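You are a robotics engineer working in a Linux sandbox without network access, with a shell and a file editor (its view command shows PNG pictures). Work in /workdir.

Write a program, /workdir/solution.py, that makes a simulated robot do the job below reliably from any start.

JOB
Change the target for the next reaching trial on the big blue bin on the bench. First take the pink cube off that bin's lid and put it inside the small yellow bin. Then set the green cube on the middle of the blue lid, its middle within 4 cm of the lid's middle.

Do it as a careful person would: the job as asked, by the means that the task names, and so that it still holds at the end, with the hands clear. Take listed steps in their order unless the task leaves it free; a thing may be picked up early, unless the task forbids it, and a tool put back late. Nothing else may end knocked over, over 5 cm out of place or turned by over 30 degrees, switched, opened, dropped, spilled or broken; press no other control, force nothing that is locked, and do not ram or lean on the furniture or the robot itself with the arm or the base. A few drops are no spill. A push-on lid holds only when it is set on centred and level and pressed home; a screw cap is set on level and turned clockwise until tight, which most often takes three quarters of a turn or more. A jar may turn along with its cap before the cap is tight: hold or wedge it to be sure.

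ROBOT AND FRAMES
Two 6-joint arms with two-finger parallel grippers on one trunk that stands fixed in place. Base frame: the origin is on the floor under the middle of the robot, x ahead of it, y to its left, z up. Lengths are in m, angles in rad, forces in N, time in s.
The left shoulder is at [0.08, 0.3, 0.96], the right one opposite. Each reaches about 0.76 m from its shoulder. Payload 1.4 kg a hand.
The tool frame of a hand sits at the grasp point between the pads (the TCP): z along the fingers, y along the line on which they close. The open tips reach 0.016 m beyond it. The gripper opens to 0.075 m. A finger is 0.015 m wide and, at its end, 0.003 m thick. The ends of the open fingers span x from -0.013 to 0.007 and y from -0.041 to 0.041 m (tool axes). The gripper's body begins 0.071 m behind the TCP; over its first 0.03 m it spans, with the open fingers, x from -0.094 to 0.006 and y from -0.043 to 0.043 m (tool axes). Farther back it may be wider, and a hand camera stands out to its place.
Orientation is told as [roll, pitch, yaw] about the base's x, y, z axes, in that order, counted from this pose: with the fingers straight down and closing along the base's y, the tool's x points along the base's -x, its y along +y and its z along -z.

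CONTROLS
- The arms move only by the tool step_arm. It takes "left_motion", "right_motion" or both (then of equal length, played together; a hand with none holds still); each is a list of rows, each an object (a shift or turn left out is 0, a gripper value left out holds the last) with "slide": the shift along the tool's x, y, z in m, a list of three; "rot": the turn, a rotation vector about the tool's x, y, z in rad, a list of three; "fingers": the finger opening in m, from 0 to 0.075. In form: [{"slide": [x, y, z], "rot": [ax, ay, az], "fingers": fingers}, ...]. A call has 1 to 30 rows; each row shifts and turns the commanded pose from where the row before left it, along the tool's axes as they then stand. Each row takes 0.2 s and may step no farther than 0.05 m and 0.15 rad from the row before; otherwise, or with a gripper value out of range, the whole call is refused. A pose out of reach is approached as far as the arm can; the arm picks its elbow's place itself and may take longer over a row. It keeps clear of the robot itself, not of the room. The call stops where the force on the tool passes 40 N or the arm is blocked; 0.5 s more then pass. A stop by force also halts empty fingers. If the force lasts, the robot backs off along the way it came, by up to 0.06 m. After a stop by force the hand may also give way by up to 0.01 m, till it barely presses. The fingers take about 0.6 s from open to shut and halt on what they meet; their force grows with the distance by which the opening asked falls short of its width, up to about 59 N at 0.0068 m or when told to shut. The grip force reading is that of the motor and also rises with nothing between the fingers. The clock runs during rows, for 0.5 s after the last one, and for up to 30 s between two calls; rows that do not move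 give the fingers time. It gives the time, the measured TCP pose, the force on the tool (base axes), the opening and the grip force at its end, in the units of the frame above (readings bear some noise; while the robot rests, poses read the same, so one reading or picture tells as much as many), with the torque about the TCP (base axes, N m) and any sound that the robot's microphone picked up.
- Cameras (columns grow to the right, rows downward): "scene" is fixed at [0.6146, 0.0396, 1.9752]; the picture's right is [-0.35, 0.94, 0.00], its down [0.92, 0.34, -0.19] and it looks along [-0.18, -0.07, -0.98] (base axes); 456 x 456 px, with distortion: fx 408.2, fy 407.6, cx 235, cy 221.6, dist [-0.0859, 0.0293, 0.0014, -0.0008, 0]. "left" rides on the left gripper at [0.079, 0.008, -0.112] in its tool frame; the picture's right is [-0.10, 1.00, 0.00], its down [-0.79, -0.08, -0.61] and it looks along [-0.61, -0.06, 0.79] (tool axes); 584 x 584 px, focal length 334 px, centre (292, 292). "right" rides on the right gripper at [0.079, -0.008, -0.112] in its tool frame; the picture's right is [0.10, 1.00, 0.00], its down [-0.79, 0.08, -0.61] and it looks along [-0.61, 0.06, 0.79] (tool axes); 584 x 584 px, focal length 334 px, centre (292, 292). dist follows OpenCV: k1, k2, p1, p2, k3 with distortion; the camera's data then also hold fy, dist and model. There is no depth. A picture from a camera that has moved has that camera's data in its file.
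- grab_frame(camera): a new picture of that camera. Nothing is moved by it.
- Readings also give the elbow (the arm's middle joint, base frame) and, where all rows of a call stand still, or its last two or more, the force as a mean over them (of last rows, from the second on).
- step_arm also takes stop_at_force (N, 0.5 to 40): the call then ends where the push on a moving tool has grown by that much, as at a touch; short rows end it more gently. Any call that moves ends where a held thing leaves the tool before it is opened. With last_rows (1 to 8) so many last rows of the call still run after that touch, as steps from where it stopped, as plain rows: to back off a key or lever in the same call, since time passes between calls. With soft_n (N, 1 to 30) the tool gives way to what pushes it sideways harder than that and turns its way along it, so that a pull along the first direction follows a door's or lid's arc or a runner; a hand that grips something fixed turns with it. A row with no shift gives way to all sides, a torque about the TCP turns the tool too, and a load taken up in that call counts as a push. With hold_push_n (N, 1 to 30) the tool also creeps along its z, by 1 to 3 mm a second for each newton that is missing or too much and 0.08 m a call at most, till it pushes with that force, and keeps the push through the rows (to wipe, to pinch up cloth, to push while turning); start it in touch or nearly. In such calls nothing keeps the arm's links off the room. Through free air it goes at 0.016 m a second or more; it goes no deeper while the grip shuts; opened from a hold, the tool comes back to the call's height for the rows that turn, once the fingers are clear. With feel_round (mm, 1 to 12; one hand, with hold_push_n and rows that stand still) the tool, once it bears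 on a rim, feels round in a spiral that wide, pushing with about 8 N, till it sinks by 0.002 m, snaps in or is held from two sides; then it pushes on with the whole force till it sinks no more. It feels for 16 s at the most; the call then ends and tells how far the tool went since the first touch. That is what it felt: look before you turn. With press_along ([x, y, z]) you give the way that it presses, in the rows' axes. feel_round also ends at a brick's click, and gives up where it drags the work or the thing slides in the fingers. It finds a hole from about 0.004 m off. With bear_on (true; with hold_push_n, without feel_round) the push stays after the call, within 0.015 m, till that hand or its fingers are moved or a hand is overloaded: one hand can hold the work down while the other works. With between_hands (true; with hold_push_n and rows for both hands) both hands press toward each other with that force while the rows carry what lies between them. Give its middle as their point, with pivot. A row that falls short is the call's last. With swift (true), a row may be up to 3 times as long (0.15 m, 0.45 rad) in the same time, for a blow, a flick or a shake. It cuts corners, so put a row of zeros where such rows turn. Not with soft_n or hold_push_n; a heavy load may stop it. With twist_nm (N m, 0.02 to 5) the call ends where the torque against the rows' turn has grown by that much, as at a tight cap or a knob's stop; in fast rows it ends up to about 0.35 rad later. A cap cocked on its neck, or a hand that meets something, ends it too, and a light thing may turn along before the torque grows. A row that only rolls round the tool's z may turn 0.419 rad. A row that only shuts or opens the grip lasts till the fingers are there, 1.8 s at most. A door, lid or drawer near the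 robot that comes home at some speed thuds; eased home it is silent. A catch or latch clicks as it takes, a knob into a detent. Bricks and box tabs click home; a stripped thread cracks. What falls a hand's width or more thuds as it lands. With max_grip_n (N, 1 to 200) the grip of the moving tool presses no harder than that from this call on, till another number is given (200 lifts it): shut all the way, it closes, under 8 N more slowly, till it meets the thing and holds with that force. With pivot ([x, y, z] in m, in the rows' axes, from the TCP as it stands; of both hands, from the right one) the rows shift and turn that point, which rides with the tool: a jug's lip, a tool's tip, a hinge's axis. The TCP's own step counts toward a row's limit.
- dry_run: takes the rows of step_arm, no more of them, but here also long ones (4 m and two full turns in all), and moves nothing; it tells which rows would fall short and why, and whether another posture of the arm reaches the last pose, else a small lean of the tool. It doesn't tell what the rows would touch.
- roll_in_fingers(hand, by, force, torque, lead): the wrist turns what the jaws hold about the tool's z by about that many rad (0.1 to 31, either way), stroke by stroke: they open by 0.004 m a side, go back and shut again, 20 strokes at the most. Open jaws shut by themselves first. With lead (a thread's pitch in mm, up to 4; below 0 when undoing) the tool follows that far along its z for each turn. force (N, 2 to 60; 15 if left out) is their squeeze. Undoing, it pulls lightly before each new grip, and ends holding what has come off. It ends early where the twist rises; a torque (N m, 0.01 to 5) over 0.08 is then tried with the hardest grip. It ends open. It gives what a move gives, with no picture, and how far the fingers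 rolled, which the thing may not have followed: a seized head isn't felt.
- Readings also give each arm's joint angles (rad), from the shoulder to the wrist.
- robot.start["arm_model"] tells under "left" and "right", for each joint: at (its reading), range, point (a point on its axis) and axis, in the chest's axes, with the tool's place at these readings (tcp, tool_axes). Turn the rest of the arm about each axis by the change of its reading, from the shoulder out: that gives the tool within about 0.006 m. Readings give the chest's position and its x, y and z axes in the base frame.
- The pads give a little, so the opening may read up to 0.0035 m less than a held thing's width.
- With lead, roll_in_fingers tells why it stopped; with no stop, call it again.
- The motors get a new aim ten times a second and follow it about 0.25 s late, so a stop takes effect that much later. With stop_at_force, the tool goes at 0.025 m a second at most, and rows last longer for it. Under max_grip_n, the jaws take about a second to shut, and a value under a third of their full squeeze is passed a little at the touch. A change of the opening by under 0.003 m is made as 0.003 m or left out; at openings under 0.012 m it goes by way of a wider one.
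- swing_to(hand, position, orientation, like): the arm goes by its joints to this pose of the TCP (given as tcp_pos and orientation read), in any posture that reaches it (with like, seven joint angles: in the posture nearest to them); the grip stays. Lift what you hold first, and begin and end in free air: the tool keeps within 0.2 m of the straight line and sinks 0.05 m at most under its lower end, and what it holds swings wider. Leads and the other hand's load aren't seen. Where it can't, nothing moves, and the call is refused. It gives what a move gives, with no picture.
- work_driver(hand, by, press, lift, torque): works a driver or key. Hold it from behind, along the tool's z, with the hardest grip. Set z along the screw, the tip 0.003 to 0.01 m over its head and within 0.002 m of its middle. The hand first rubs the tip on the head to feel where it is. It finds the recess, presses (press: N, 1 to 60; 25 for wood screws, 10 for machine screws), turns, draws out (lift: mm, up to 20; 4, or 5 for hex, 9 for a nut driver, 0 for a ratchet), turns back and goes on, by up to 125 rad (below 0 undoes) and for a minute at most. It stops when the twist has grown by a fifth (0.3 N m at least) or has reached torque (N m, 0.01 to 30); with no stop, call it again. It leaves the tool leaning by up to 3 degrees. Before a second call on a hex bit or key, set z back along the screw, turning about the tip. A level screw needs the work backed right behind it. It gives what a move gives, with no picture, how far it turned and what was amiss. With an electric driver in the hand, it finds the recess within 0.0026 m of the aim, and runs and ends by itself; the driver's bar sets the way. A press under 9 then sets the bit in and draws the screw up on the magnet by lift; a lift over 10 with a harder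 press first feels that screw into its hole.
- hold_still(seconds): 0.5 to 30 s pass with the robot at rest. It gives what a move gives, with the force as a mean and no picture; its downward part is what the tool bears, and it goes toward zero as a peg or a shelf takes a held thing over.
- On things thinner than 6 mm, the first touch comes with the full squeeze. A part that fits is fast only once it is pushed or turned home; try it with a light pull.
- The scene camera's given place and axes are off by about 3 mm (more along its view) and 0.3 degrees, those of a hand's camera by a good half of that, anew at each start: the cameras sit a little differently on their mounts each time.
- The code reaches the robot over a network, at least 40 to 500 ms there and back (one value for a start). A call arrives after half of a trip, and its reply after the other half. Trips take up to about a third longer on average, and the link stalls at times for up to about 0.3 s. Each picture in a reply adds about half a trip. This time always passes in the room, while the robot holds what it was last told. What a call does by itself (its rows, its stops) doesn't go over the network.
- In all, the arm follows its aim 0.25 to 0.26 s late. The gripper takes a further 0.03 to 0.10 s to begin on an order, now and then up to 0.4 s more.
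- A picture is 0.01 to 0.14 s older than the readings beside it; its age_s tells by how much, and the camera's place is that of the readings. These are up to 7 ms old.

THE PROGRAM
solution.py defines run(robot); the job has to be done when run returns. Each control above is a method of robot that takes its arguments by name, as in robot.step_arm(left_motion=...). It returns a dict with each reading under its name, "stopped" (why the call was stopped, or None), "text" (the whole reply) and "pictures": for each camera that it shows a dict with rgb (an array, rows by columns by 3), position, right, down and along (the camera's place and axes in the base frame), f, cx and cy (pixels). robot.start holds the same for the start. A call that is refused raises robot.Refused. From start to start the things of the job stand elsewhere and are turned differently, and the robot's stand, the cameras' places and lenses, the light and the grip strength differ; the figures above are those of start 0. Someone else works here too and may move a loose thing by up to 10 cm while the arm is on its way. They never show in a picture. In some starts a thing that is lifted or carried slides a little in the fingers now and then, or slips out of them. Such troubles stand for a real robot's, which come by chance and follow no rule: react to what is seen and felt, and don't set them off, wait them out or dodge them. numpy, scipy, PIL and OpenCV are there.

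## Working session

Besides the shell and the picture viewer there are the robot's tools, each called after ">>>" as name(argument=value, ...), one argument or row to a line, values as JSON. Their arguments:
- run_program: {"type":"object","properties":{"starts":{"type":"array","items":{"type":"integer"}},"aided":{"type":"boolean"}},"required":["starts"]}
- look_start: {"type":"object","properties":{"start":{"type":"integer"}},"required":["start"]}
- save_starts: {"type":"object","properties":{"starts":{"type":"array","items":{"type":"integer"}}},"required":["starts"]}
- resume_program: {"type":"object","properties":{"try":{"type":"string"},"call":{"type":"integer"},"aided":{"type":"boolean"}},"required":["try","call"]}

Start 0 reads:
time: 0.0
left_tcp_pos: [0.3046, 0.3005, 1.0321]
left_orientation: [0.004, 0.009, -0.004]
left_force: [0.1, -0.2, 0.7]
left_moment: [0.04, -0.01, 0.01]
left_opening: 0.075
left_finger_force: 0.0
left_joint angles: [0.0, 0.087, 0.0, 1.527, 1.536, 1.574, -0.003]
left_elbow: [0.1029, 0.3, 1.2231]
right_tcp_pos: [0.237, -0.4632, 1.0348]
right_orientation: [-0.011, -0.002, -0.002]
right_force: [0.1, -0.1, 0.3]
right_moment: [-0.02, 0.0, 0.02]
right_opening: 0.075
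right_finger_force: 0.1
right_joint angles: [-0.632, 0.023, 0.0, 1.583, 1.527, 1.58, -0.63]
right_elbow: [0.0812, -0.315, 1.224]
chest position: [0.0, -0.0, 0.9601]
chest axes: [[1.0, 0.0, 0.0], [0.0, 1.0, 0.0], [0.0, 0.0, 1.0]]
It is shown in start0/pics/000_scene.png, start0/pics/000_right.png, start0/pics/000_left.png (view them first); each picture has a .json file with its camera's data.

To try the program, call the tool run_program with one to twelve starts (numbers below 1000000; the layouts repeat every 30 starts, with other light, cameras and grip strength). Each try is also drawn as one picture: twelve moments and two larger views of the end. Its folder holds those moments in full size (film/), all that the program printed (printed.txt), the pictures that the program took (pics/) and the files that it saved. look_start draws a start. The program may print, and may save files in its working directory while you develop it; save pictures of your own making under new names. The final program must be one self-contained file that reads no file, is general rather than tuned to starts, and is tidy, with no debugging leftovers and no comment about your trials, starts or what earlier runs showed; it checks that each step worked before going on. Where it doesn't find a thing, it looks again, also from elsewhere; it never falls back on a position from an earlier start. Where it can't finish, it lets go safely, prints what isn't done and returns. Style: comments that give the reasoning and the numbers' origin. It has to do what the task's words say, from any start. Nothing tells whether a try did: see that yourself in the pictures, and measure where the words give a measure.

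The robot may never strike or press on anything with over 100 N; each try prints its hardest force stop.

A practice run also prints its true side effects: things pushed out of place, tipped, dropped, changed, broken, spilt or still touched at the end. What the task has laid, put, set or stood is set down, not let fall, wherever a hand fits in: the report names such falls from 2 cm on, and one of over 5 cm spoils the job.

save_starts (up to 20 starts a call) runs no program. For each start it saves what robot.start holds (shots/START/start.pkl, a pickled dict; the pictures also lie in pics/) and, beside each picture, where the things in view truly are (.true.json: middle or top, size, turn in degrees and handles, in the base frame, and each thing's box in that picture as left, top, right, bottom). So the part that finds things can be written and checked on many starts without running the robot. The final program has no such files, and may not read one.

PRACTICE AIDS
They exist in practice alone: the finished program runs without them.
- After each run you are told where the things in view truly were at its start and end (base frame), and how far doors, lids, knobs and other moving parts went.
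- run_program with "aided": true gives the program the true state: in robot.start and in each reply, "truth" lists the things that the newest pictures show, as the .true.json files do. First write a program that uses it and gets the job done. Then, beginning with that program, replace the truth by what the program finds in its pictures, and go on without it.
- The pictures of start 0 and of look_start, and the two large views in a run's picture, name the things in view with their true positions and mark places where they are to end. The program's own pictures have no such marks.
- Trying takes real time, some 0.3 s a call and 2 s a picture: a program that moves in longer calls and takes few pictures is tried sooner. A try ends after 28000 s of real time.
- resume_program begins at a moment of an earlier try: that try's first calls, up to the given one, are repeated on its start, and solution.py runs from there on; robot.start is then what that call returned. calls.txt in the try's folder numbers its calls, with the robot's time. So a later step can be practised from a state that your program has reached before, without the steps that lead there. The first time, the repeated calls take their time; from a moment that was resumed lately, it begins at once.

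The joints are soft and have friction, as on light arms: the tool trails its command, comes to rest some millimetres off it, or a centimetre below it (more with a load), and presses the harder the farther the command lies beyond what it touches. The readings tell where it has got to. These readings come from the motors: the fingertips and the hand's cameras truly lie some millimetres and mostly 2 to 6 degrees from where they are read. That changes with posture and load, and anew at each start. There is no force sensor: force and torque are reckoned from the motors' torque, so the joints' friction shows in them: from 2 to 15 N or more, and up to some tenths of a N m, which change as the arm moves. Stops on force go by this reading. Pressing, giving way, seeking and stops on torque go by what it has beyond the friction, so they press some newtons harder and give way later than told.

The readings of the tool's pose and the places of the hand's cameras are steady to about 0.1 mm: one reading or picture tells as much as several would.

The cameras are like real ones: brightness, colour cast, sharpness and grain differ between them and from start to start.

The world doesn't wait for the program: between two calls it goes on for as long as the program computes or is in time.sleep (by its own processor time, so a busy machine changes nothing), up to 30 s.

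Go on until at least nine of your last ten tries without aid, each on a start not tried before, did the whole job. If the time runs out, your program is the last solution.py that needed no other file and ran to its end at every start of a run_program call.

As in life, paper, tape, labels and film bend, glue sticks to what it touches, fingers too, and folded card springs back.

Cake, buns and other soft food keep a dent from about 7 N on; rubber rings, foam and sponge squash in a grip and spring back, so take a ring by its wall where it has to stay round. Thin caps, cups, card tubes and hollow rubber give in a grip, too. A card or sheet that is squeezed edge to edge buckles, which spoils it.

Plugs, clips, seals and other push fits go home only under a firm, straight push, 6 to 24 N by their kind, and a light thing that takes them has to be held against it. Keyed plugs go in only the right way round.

```bash
cd /workdir && ls -laR . | head -50 && cat start0/pics/*.json && nproc && python3 --version
```

```text
.:
total 16
drwxr-xr-x  4 agent agent 4096 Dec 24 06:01 .
drwxr-xr-x 22 root  root  4096 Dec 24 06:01 ..
drwxr-xr-x  2 agent agent 4096 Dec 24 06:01 pics
drwxr-xr-x  3 agent agent 4096 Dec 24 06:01 start0

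./pics:
total 8
drwxr-xr-x 2 agent agent 4096 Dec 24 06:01 .
drwxr-xr-x 4 agent agent 4096 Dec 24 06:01 ..

./start0:
total 12
drwxr-xr-x 3 agent agent 4096 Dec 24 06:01 .
drwxr-xr-x 4 agent agent 4096 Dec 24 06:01 ..
drwxr-xr-x 2 agent agent 4096 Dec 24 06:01 pics

./start0/pics:
total 1148
drwxr-xr-x 2 agent agent   4096 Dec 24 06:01 .
drwxr-xr-x 3 agent agent   4096 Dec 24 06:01 ..
-rw-r--r-- 1 agent agent    199 Jan  1  1970 000_left.json
-rw-r--r-- 1 agent agent 394075 Jan  1  1970 000_left.png
-rw-r--r-- 1 agent agent    199 Jan  1  1970 000_right.json
-rw-r--r-- 1 agent agent 433792 Jan  1  1970 000_right.png
-rw-r--r-- 1 agent agent    277 Jan  1  1970 000_scene.json
-rw-r--r-- 1 agent agent 319635 Jan  1  1970 000_scene.png
{"position": [0.2272, 0.3078, 1.1451], "right": [0.1022, 0.9947, 0.0034], "down": [0.7923, -0.0835, 0.6044], "along": [0.6016, -0.0591, -0.7966], "f": 334.4, "cx": 292.0, "cy": 292.0, "age_s": 0.022}{"position": [0.1582, -0.4703, 1.148], "right": [-0.0948, 0.9955, -0.0099], "down": [0.7869, 0.0809, 0.6118], "along": [0.6098, 0.0502, -0.7909], "f": 334.4, "cx": 292.0, "cy": 292.0, "age_s": 0.045}{"position": [0.6146, 0.0396, 1.9752], "right": [-0.3459, 0.9383, 0.0], "down": [0.9211, 0.3395, -0.1906], "along": [-0.1788, -0.0659, -0.9817], "f": 408.2, "cx": 235.0, "cy": 221.6, "fy": 407.6, "dist": [-0.0859, 0.0293, 0.0014, -0.0008, 0], "model": "radial", "age_s": 0.119}2
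Python 3.13.15
```

View /workdir/start0/pics/000_scene.png

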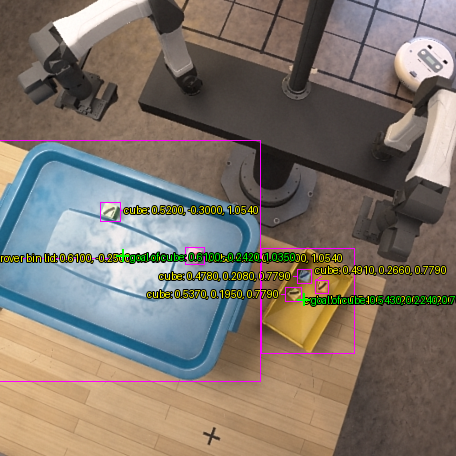

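View /workdir/start0/pics/000_right.png

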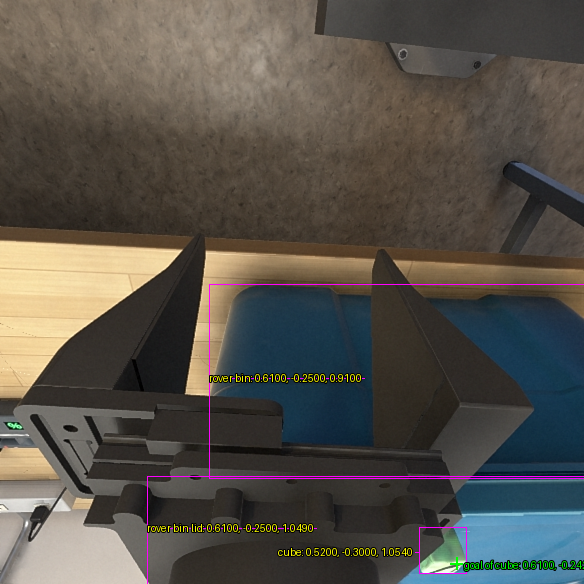

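View /workdir/start0/pics/000_left.png

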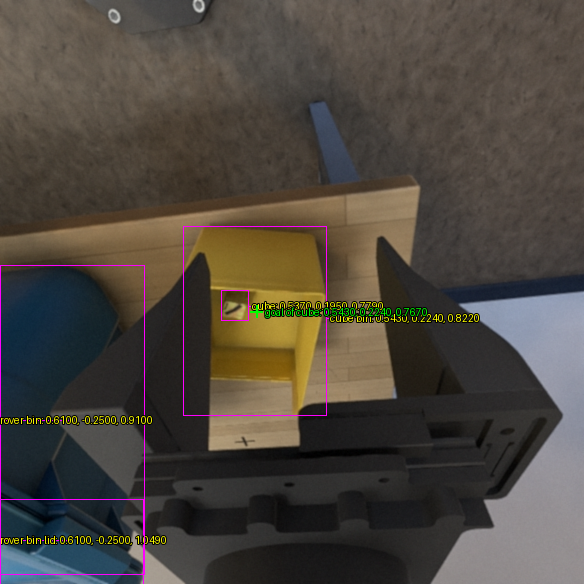

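>>> save_starts(
  starts=[0,1,2,3,4,5,6,7,8,9,10,11,12,13,14,15,16,17,18,19],
)

```text
shots/0: start.pkl, pics/000_scene.true.json, pics/000_right.true.json, pics/000_left.true.json
shots/1: start.pkl, pics/000_scene.true.json, pics/000_right.true.json, pics/000_left.true.json
shots/2: start.pkl, pics/000_scene.true.json, pics/000_right.true.json, pics/000_left.true.json
shots/3: start.pkl, pics/000_scene.true.json, pics/000_right.true.json, pics/000_left.true.json
shots/4: start.pkl, pics/000_scene.true.json, pics/000_right.true.json, pics/000_left.true.json
shots/5: start.pkl, pics/000_scene.true.json, pics/000_right.true.json, pics/000_left.true.json
shots/6: start.pkl, pics/000_scene.true.json, pics/000_right.true.json, pics/000_left.true.json
shots/7: start.pkl, pics/000_scene.true.json, pics/000_right.true.json, pics/000_left.true.json
shots/8: start.pkl, pics/000_scene.true.json, pics/000_right.true.json, pics/000_left.true.json
shots/9: start.pkl, pics/000_scene.true.json, pics/000_right.true.json, pics/000_left.true.json
shots/10: start.pkl, pics/000_scene.true.json, pics/000_right.true.json, pics/000_left.true.json
shots/11: start.pkl, pics/000_scene.true.json, pics/000_right.true.json, pics/000_left.true.json
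shots/12: start.pkl, pics/000_scene.true.json, pics/000_right.true.json, pics/000_left.true.json
shots/13: start.pkl, pics/000_scene.true.json, pics/000_right.true.json, pics/000_left.true.json
shots/14: start.pkl, pics/000_scene.true.json, pics/000_right.true.json, pics/000_left.true.json
shots/15: start.pkl, pics/000_scene.true.json, pics/000_right.true.json, pics/000_left.true.json
shots/16: start.pkl, pics/000_scene.true.json, pics/000_right.true.json, pics/000_left.true.json
shots/17: start.pkl, pics/000_scene.true.json, pics/000_right.true.json, pics/000_left.true.json
shots/18: start.pkl, pics/000_scene.true.json, pics/000_right.true.json, pics/000_left.true.json
shots/19: start.pkl, pics/000_scene.true.json, pics/000_right.true.json, pics/000_left.true.json
```

```bash
cd /workdir && ls shots/0 shots/0/pics && cat shots/0/pics/*.true.json && python3 -c "
import pickle,pprint
d=pickle.load(open('shots/0/start.pkl','rb'))
for k,v in d.items():
    if k=='pictures':
        for c,p in v.items():
            print(c,{a:(b if a!='rgb' else b.shape) for a,b in p.items()})
    else:
        print(k); pprint.pprint(v,width=200)
"
```

```text
shots/0:
pics
start.pkl

shots/0/pics:
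000_left.json
000_left.png
000_left.true.json
000_right.json
000_right.png
000_right.true.json
000_scene.json
000_scene.png
000_scene.true.json
{"time_s": 0.0, "things": [{"name": "cube", "centre": [0.55, -0.08, 1.054], "size": [0.031, 0.031, 0.031], "yaw": 0.0, "tilt": 0, "foot_top_z": [1.038, 1.069]}, {"name": "cube bin", "centre": [0.543, 0.224, 0.822], "size": [0.15, 0.235, 0.125], "yaw": 77.0, "tilt": 0, "foot_top_z": [0.76, 0.885], "handles": [[0.655, 0.199, 0.825]], "box": [183, 226, 326, 415]}, {"name": "cube", "centre": [0.52, -0.3, 1.054], "size": [0.031, 0.031, 0.031], "yaw": 0.0, "tilt": 0, "foot_top_z": [1.038, 1.069]}, {"name": "rover bin lid panel", "top": [0.61, -0.242, 1.035], "size": [0.12, 0.22], "yaw": 0.0}, {"name": "cube", "centre": [0.491, 0.266, 0.779], "size": [0.031, 0.031, 0.031], "yaw": -172.0, "tilt": 0, "foot_top_z": [0.764, 0.795]}, {"name": "cube", "centre": [0.478, 0.208, 0.779], "size": [0.031, 0.031, 0.031], "yaw": 177.0, "tilt": 0, "foot_top_z": [0.764, 0.795]}, {"name": "cube", "centre": [0.537, 0.195, 0.779], "size": [0.031, 0.031, 0.031], "yaw": 155.0, "tilt": 0, "foot_top_z": [0.764, 0.795], "box": [221, 290, 248, 320]}, {"name": "rover bin lid", "centre": [0.61, -0.25, 1.049], "size": [0.402, 0.639, 0.033], "yaw": 0.0, "tilt": 0, "foot_top_z": [1.032, 1.065], "handles": [[0.61, -0.562, 1.048], [0.61, 0.062, 1.048]], "box": [0, 499, 143, 584]}, {"name": "rover bin", "centre": [0.61, -0.25, 0.91], "size": [0.389, 0.633, 0.3], "yaw": 0.0, "tilt": 0, "foot_top_z": [0.76, 1.059], "handles": [[0.61, -0.558, 1.031], [0.61, 0.058, 1.031]], "box": [0, 265, 144, 574]}]}{"time_s": 0.0, "things": [{"name": "cube", "centre": [0.55, -0.08, 1.054], "size": [0.031, 0.031, 0.031], "yaw": 0.0, "tilt": 0, "foot_top_z": [1.038, 1.069]}, {"name": "cube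 bin", "centre": [0.543, 0.224, 0.822], "size": [0.15, 0.235, 0.125], "yaw": 77.0, "tilt": 0, "foot_top_z": [0.76, 0.885], "handles": [[0.655, 0.199, 0.825]]}, {"name": "cube", "centre": [0.52, -0.3, 1.054], "size": [0.031, 0.031, 0.031], "yaw": 0.0, "tilt": 0, "foot_top_z": [1.038, 1.069], "box": [419, 527, 466, 573]}, {"name": "rover bin lid panel", "top": [0.61, -0.242, 1.035], "size": [0.12, 0.22], "yaw": 0.0}, {"name": "cube", "centre": [0.491, 0.266, 0.779], "size": [0.031, 0.031, 0.031], "yaw": -172.0, "tilt": 0, "foot_top_z": [0.764, 0.795]}, {"name": "cube", "centre": [0.478, 0.208, 0.779], "size": [0.031, 0.031, 0.031], "yaw": 177.0, "tilt": 0, "foot_top_z": [0.764, 0.795]}, {"name": "cube", "centre": [0.537, 0.195, 0.779], "size": [0.031, 0.031, 0.031], "yaw": 155.0, "tilt": 0, "foot_top_z": [0.764, 0.795]}, {"name": "rover bin lid", "centre": [0.61, -0.25, 1.049], "size": [0.402, 0.639, 0.033], "yaw": 0.0, "tilt": 0, "foot_top_z": [1.032, 1.065], "handles": [[0.61, -0.562, 1.048], [0.61, 0.062, 1.048]], "box": [147, 476, 584, 584]}, {"name": "rover bin", "centre": [0.61, -0.25, 0.91], "size": [0.389, 0.633, 0.3], "yaw": 0.0, "tilt": 0, "foot_top_z": [0.76, 1.059], "handles": [[0.61, -0.558, 1.031], [0.61, 0.058, 1.031]], "box": [209, 284, 584, 478]}]}{"time_s": 0.0, "things": [{"name": "cube", "centre": [0.55, -0.08, 1.054], "size": [0.031, 0.031, 0.031], "yaw": 0.0, "tilt": 0, "foot_top_z": [1.038, 1.069], "box": [185, 247, 204, 264]}, {"name": "cube bin", "centre": [0.543, 0.224, 0.822], "size": [0.15, 0.235, 0.125], "yaw": 77.0, "tilt": 0, "foot_top_z": [0.76, 0.885], "handles": [[0.655, 0.199, 0.825]], "box": [261, 248, 354, 353]}, {"name": "cube", "centre": [0.52, -0.3, 1.054], "size": [0.031, 0.031, 0.031], "yaw": 0.0, "tilt": 0, "foot_top_z": [1.038, 1.069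], "box": [100, 202, 120, 221]}, {"name": "rover bin lid panel", "top": [0.61, -0.242, 1.035], "size": [0.12, 0.22], "yaw": 0.0}, {"name": "cube", "centre": [0.491, 0.266, 0.779], "size": [0.031, 0.031, 0.031], "yaw": -172.0, "tilt": 0, "foot_top_z": [0.764, 0.795], "box": [315, 280, 328, 293]}, {"name": "cube", "centre": [0.478, 0.208, 0.779], "size": [0.031, 0.031, 0.031], "yaw": 177.0, "tilt": 0, "foot_top_z": [0.764, 0.795], "box": [297, 269, 311, 283]}, {"name": "cube", "centre": [0.537, 0.195, 0.779], "size": [0.031, 0.031, 0.031], "yaw": 155.0, "tilt": 0, "foot_top_z": [0.764, 0.795], "box": [285, 287, 301, 301]}, {"name": "rover bin lid", "centre": [0.61, -0.25, 1.049], "size": [0.402, 0.639, 0.033], "yaw": 0.0, "tilt": 0, "foot_top_z": [1.032, 1.065], "handles": [[0.61, -0.562, 1.048], [0.61, 0.062, 1.048]], "box": [-5, 140, 260, 381]}, {"name": "rover bin", "centre": [0.61, -0.25, 0.91], "size": [0.389, 0.633, 0.3], "yaw": 0.0, "tilt": 0, "foot_top_z": [0.76, 1.059], "handles": [[0.61, -0.558, 1.031], [0.61, 0.058, 1.031]]}]}stopped
None
text
('time: 0.0\n'
 'left_tcp_pos: [0.3046, 0.3005, 1.0321]\n'
 'left_orientation: [0.004, 0.009, -0.004]\n'
 'left_force: [0.1, -0.2, 0.7]\n'
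 'left_moment: [0.04, -0.01, 0.01]\n'
 'left_opening: 0.075\n'
 'left_finger_force: 0.0\n'
 'left_joint angles: [0.0, 0.087, 0.0, 1.527, 1.536, 1.574, -0.003]\n'
 'left_elbow: [0.1029, 0.3, 1.2231]\n'
 'right_tcp_pos: [0.237, -0.4632, 1.0348]\n'
 'right_orientation: [-0.011, -0.002, -0.002]\n'
 'right_force: [0.1, -0.1, 0.3]\n'
 'right_moment: [-0.02, 0.0, 0.02]\n'
 'right_opening: 0.075\n'
 'right_finger_force: 0.1\n'
 'right_joint angles: [-0.632, 0.023, 0.0, 1.583, 1.527, 1.58, -0.63]\n'
 'right_elbow: [0.0812, -0.315, 1.224]\n'
 'chest position: [0.0, -0.0, 0.9601]\n'
 'chest axes: [[1.0, 0.0, 0.0], [0.0, 1.0, 0.0], [0.0, 0.0, 1.0]]')
time
0.0
left_tcp_pos
[0.3046, 0.3005, 1.0321]
left_orientation
[0.004, 0.009, -0.004]
left_force
[0.1, -0.2, 0.7]
left_moment
[0.04, -0.01, 0.01]
left_opening
0.075
left_finger_force
0.0
left_joint angles
[0.0, 0.087, 0.0, 1.527, 1.536, 1.574, -0.003]
left_elbow
[0.1029, 0.3, 1.2231]
right_tcp_pos
[0.237, -0.4632, 1.0348]
right_orientation
[-0.011, -0.002, -0.002]
right_force
[0.1, -0.1, 0.3]
right_moment
[-0.02, 0.0, 0.02]
right_opening
0.075
right_finger_force
0.1
right_joint angles
[-0.632, 0.023, 0.0, 1.583, 1.527, 1.58, -0.63]
right_elbow
[0.0812, -0.315, 1.224]
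chest position
[0.0, -0.0, 0.9601]
chest axes
[[1.0, 0.0, 0.0], [0.0, 1.0, 0.0], [0.0, 0.0, 1.0]]
scene {'position': array([0.6146, 0.0396, 1.9752]), 'right': array([-0.3459,  0.9383,  0.    ]), 'down': array([ 0.9211,  0.3395, -0.1906]), 'along': array([-0.1788, -0.0659, -0.9817]), 'f': 408.2, 'cx': 235.0, 'cy': 221.6, 'fy': 407.6, 'dist': array([-0.0859,  0.0293,  0.0014, -0.0008,  0.    ]), 'model': 'radial', 'age_s': 0.119, 'rgb': (456, 456, 3)}
right {'position': array([ 0.1582, -0.4703,  1.148 ]), 'right': array([-0.0948,  0.9955, -0.0099]), 'down': array([0.7869, 0.0809, 0.6118]), 'along': array([ 0.6098,  0.0502, -0.7909]), 'f': 334.4, 'cx': 292.0, 'cy': 292.0, 'age_s': 0.045, 'rgb': (584, 584, 3)}
left {'position': array([0.2272, 0.3078, 1.1451]), 'right': array([0.1022, 0.9947, 0.0034]), 'down': array([ 0.7923, -0.0835,  0.6044]), 'along': array([ 0.6016, -0.0591, -0.7966]), 'f': 334.4, 'cx': 292.0, 'cy': 292.0, 'age_s': 0.022, 'rgb': (584, 584, 3)}
arm_model
{'left': {'at': [0.00017, 0.08744, 0.0, 1.52734, 1.53502, 1.57376, -0.00367],
          'axis': [[0.0, 0.0, -1.0], [0.0002, 1.0, 0.0], [0.0, 0.0, 0.0], [0.0002, 1.0, 0.0], [0.0002, 1.0, 0.0], [1.0, -0.0002, -0.0082], [0.0082, -0.0029, 1.0]],
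          'point': [[0.06, 0.3, -0.0409], [0.08, 0.3, 0.0], [0.08, 0.3, 0.0], [0.103, 0.3, 0.263], [0.3504, 0.2999, 0.3122], [0.3893, 0.2999, 0.2379], [0.3495, 0.3, 0.2029]],
          'range': [[-2.58309, 3.01942], [-1.53589, 2.05949], [0.0, 0.0], [0.03491, 3.05433], [-1.53589, 1.53589], [0.03491, 3.10669], [-2.05949, 2.05949]],
          'slides': [False, False, False, False, False, False, False],
          'tcp': [0.3045, 0.3006, 0.0722],
          'tool_axes': [[-1.0, 0.004, 0.0082], [0.004, 1.0, 0.0029], [-0.0082, 0.0029, -1.0]]},
 'right': {'at': [-0.63163, 0.02304, 0.0, 1.58336, 1.52751, 1.57917, -0.62954],
           'axis': [[0.0, 0.0, 1.0], [0.5904, 0.8071, 0.0], [0.0, 0.0, 0.0], [0.5904, 0.8071, 0.0], [0.5904, 0.8071, 0.0], [-0.8071, 0.5904, -0.0076], [0.0013, -0.0112, -0.9999]],
           'point': [[0.06, -0.3, -0.0409], [0.0762, -0.3118, 0.0], [0.0762, -0.3118, 0.0], [0.0811, -0.3154, 0.2639], [0.2804, -0.4612, 0.3152], [0.3127, -0.4849, 0.2415], [0.2809, -0.462, 0.2059]],
           'range': [[-2.58309, 3.01942], [-1.53589, 2.05949], [0.0, 0.0], [0.03491, 3.05433], [-1.53589, 1.53589], [0.03491, 3.10669], [-2.05949, 2.05949]],
           'slides': [False, False, False, False, False, False, False],
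           'tcp': [0.2371, -0.4633, 0.0748],
           'tool_axes': [[-1.0, 0.002, -0.0013], [0.002, 0.9999, -0.0112], [0.0013, -0.0112, -0.9999]]}}
```

>>> save_starts(
  starts=[20,21,22,23,24,25,26,27,28,29],
)

```text
shots/20: start.pkl, pics/000_scene.true.json, pics/000_right.true.json, pics/000_left.true.json
shots/21: start.pkl, pics/000_scene.true.json, pics/000_right.true.json, pics/000_left.true.json
shots/22: start.pkl, pics/000_scene.true.json, pics/000_right.true.json, pics/000_left.true.json
shots/23: start.pkl, pics/000_scene.true.json, pics/000_right.true.json, pics/000_left.true.json
shots/24: start.pkl, pics/000_scene.true.json, pics/000_right.true.json, pics/000_left.true.json
shots/25: start.pkl, pics/000_scene.true.json, pics/000_right.true.json, pics/000_left.true.json
shots/26: start.pkl, pics/000_scene.true.json, pics/000_right.true.json, pics/000_left.true.json
shots/27: start.pkl, pics/000_scene.true.json, pics/000_right.true.json, pics/000_left.true.json
shots/28: start.pkl, pics/000_scene.true.json, pics/000_right.true.json, pics/000_left.true.json
shots/29: start.pkl, pics/000_scene.true.json, pics/000_right.true.json, pics/000_left.true.json
```

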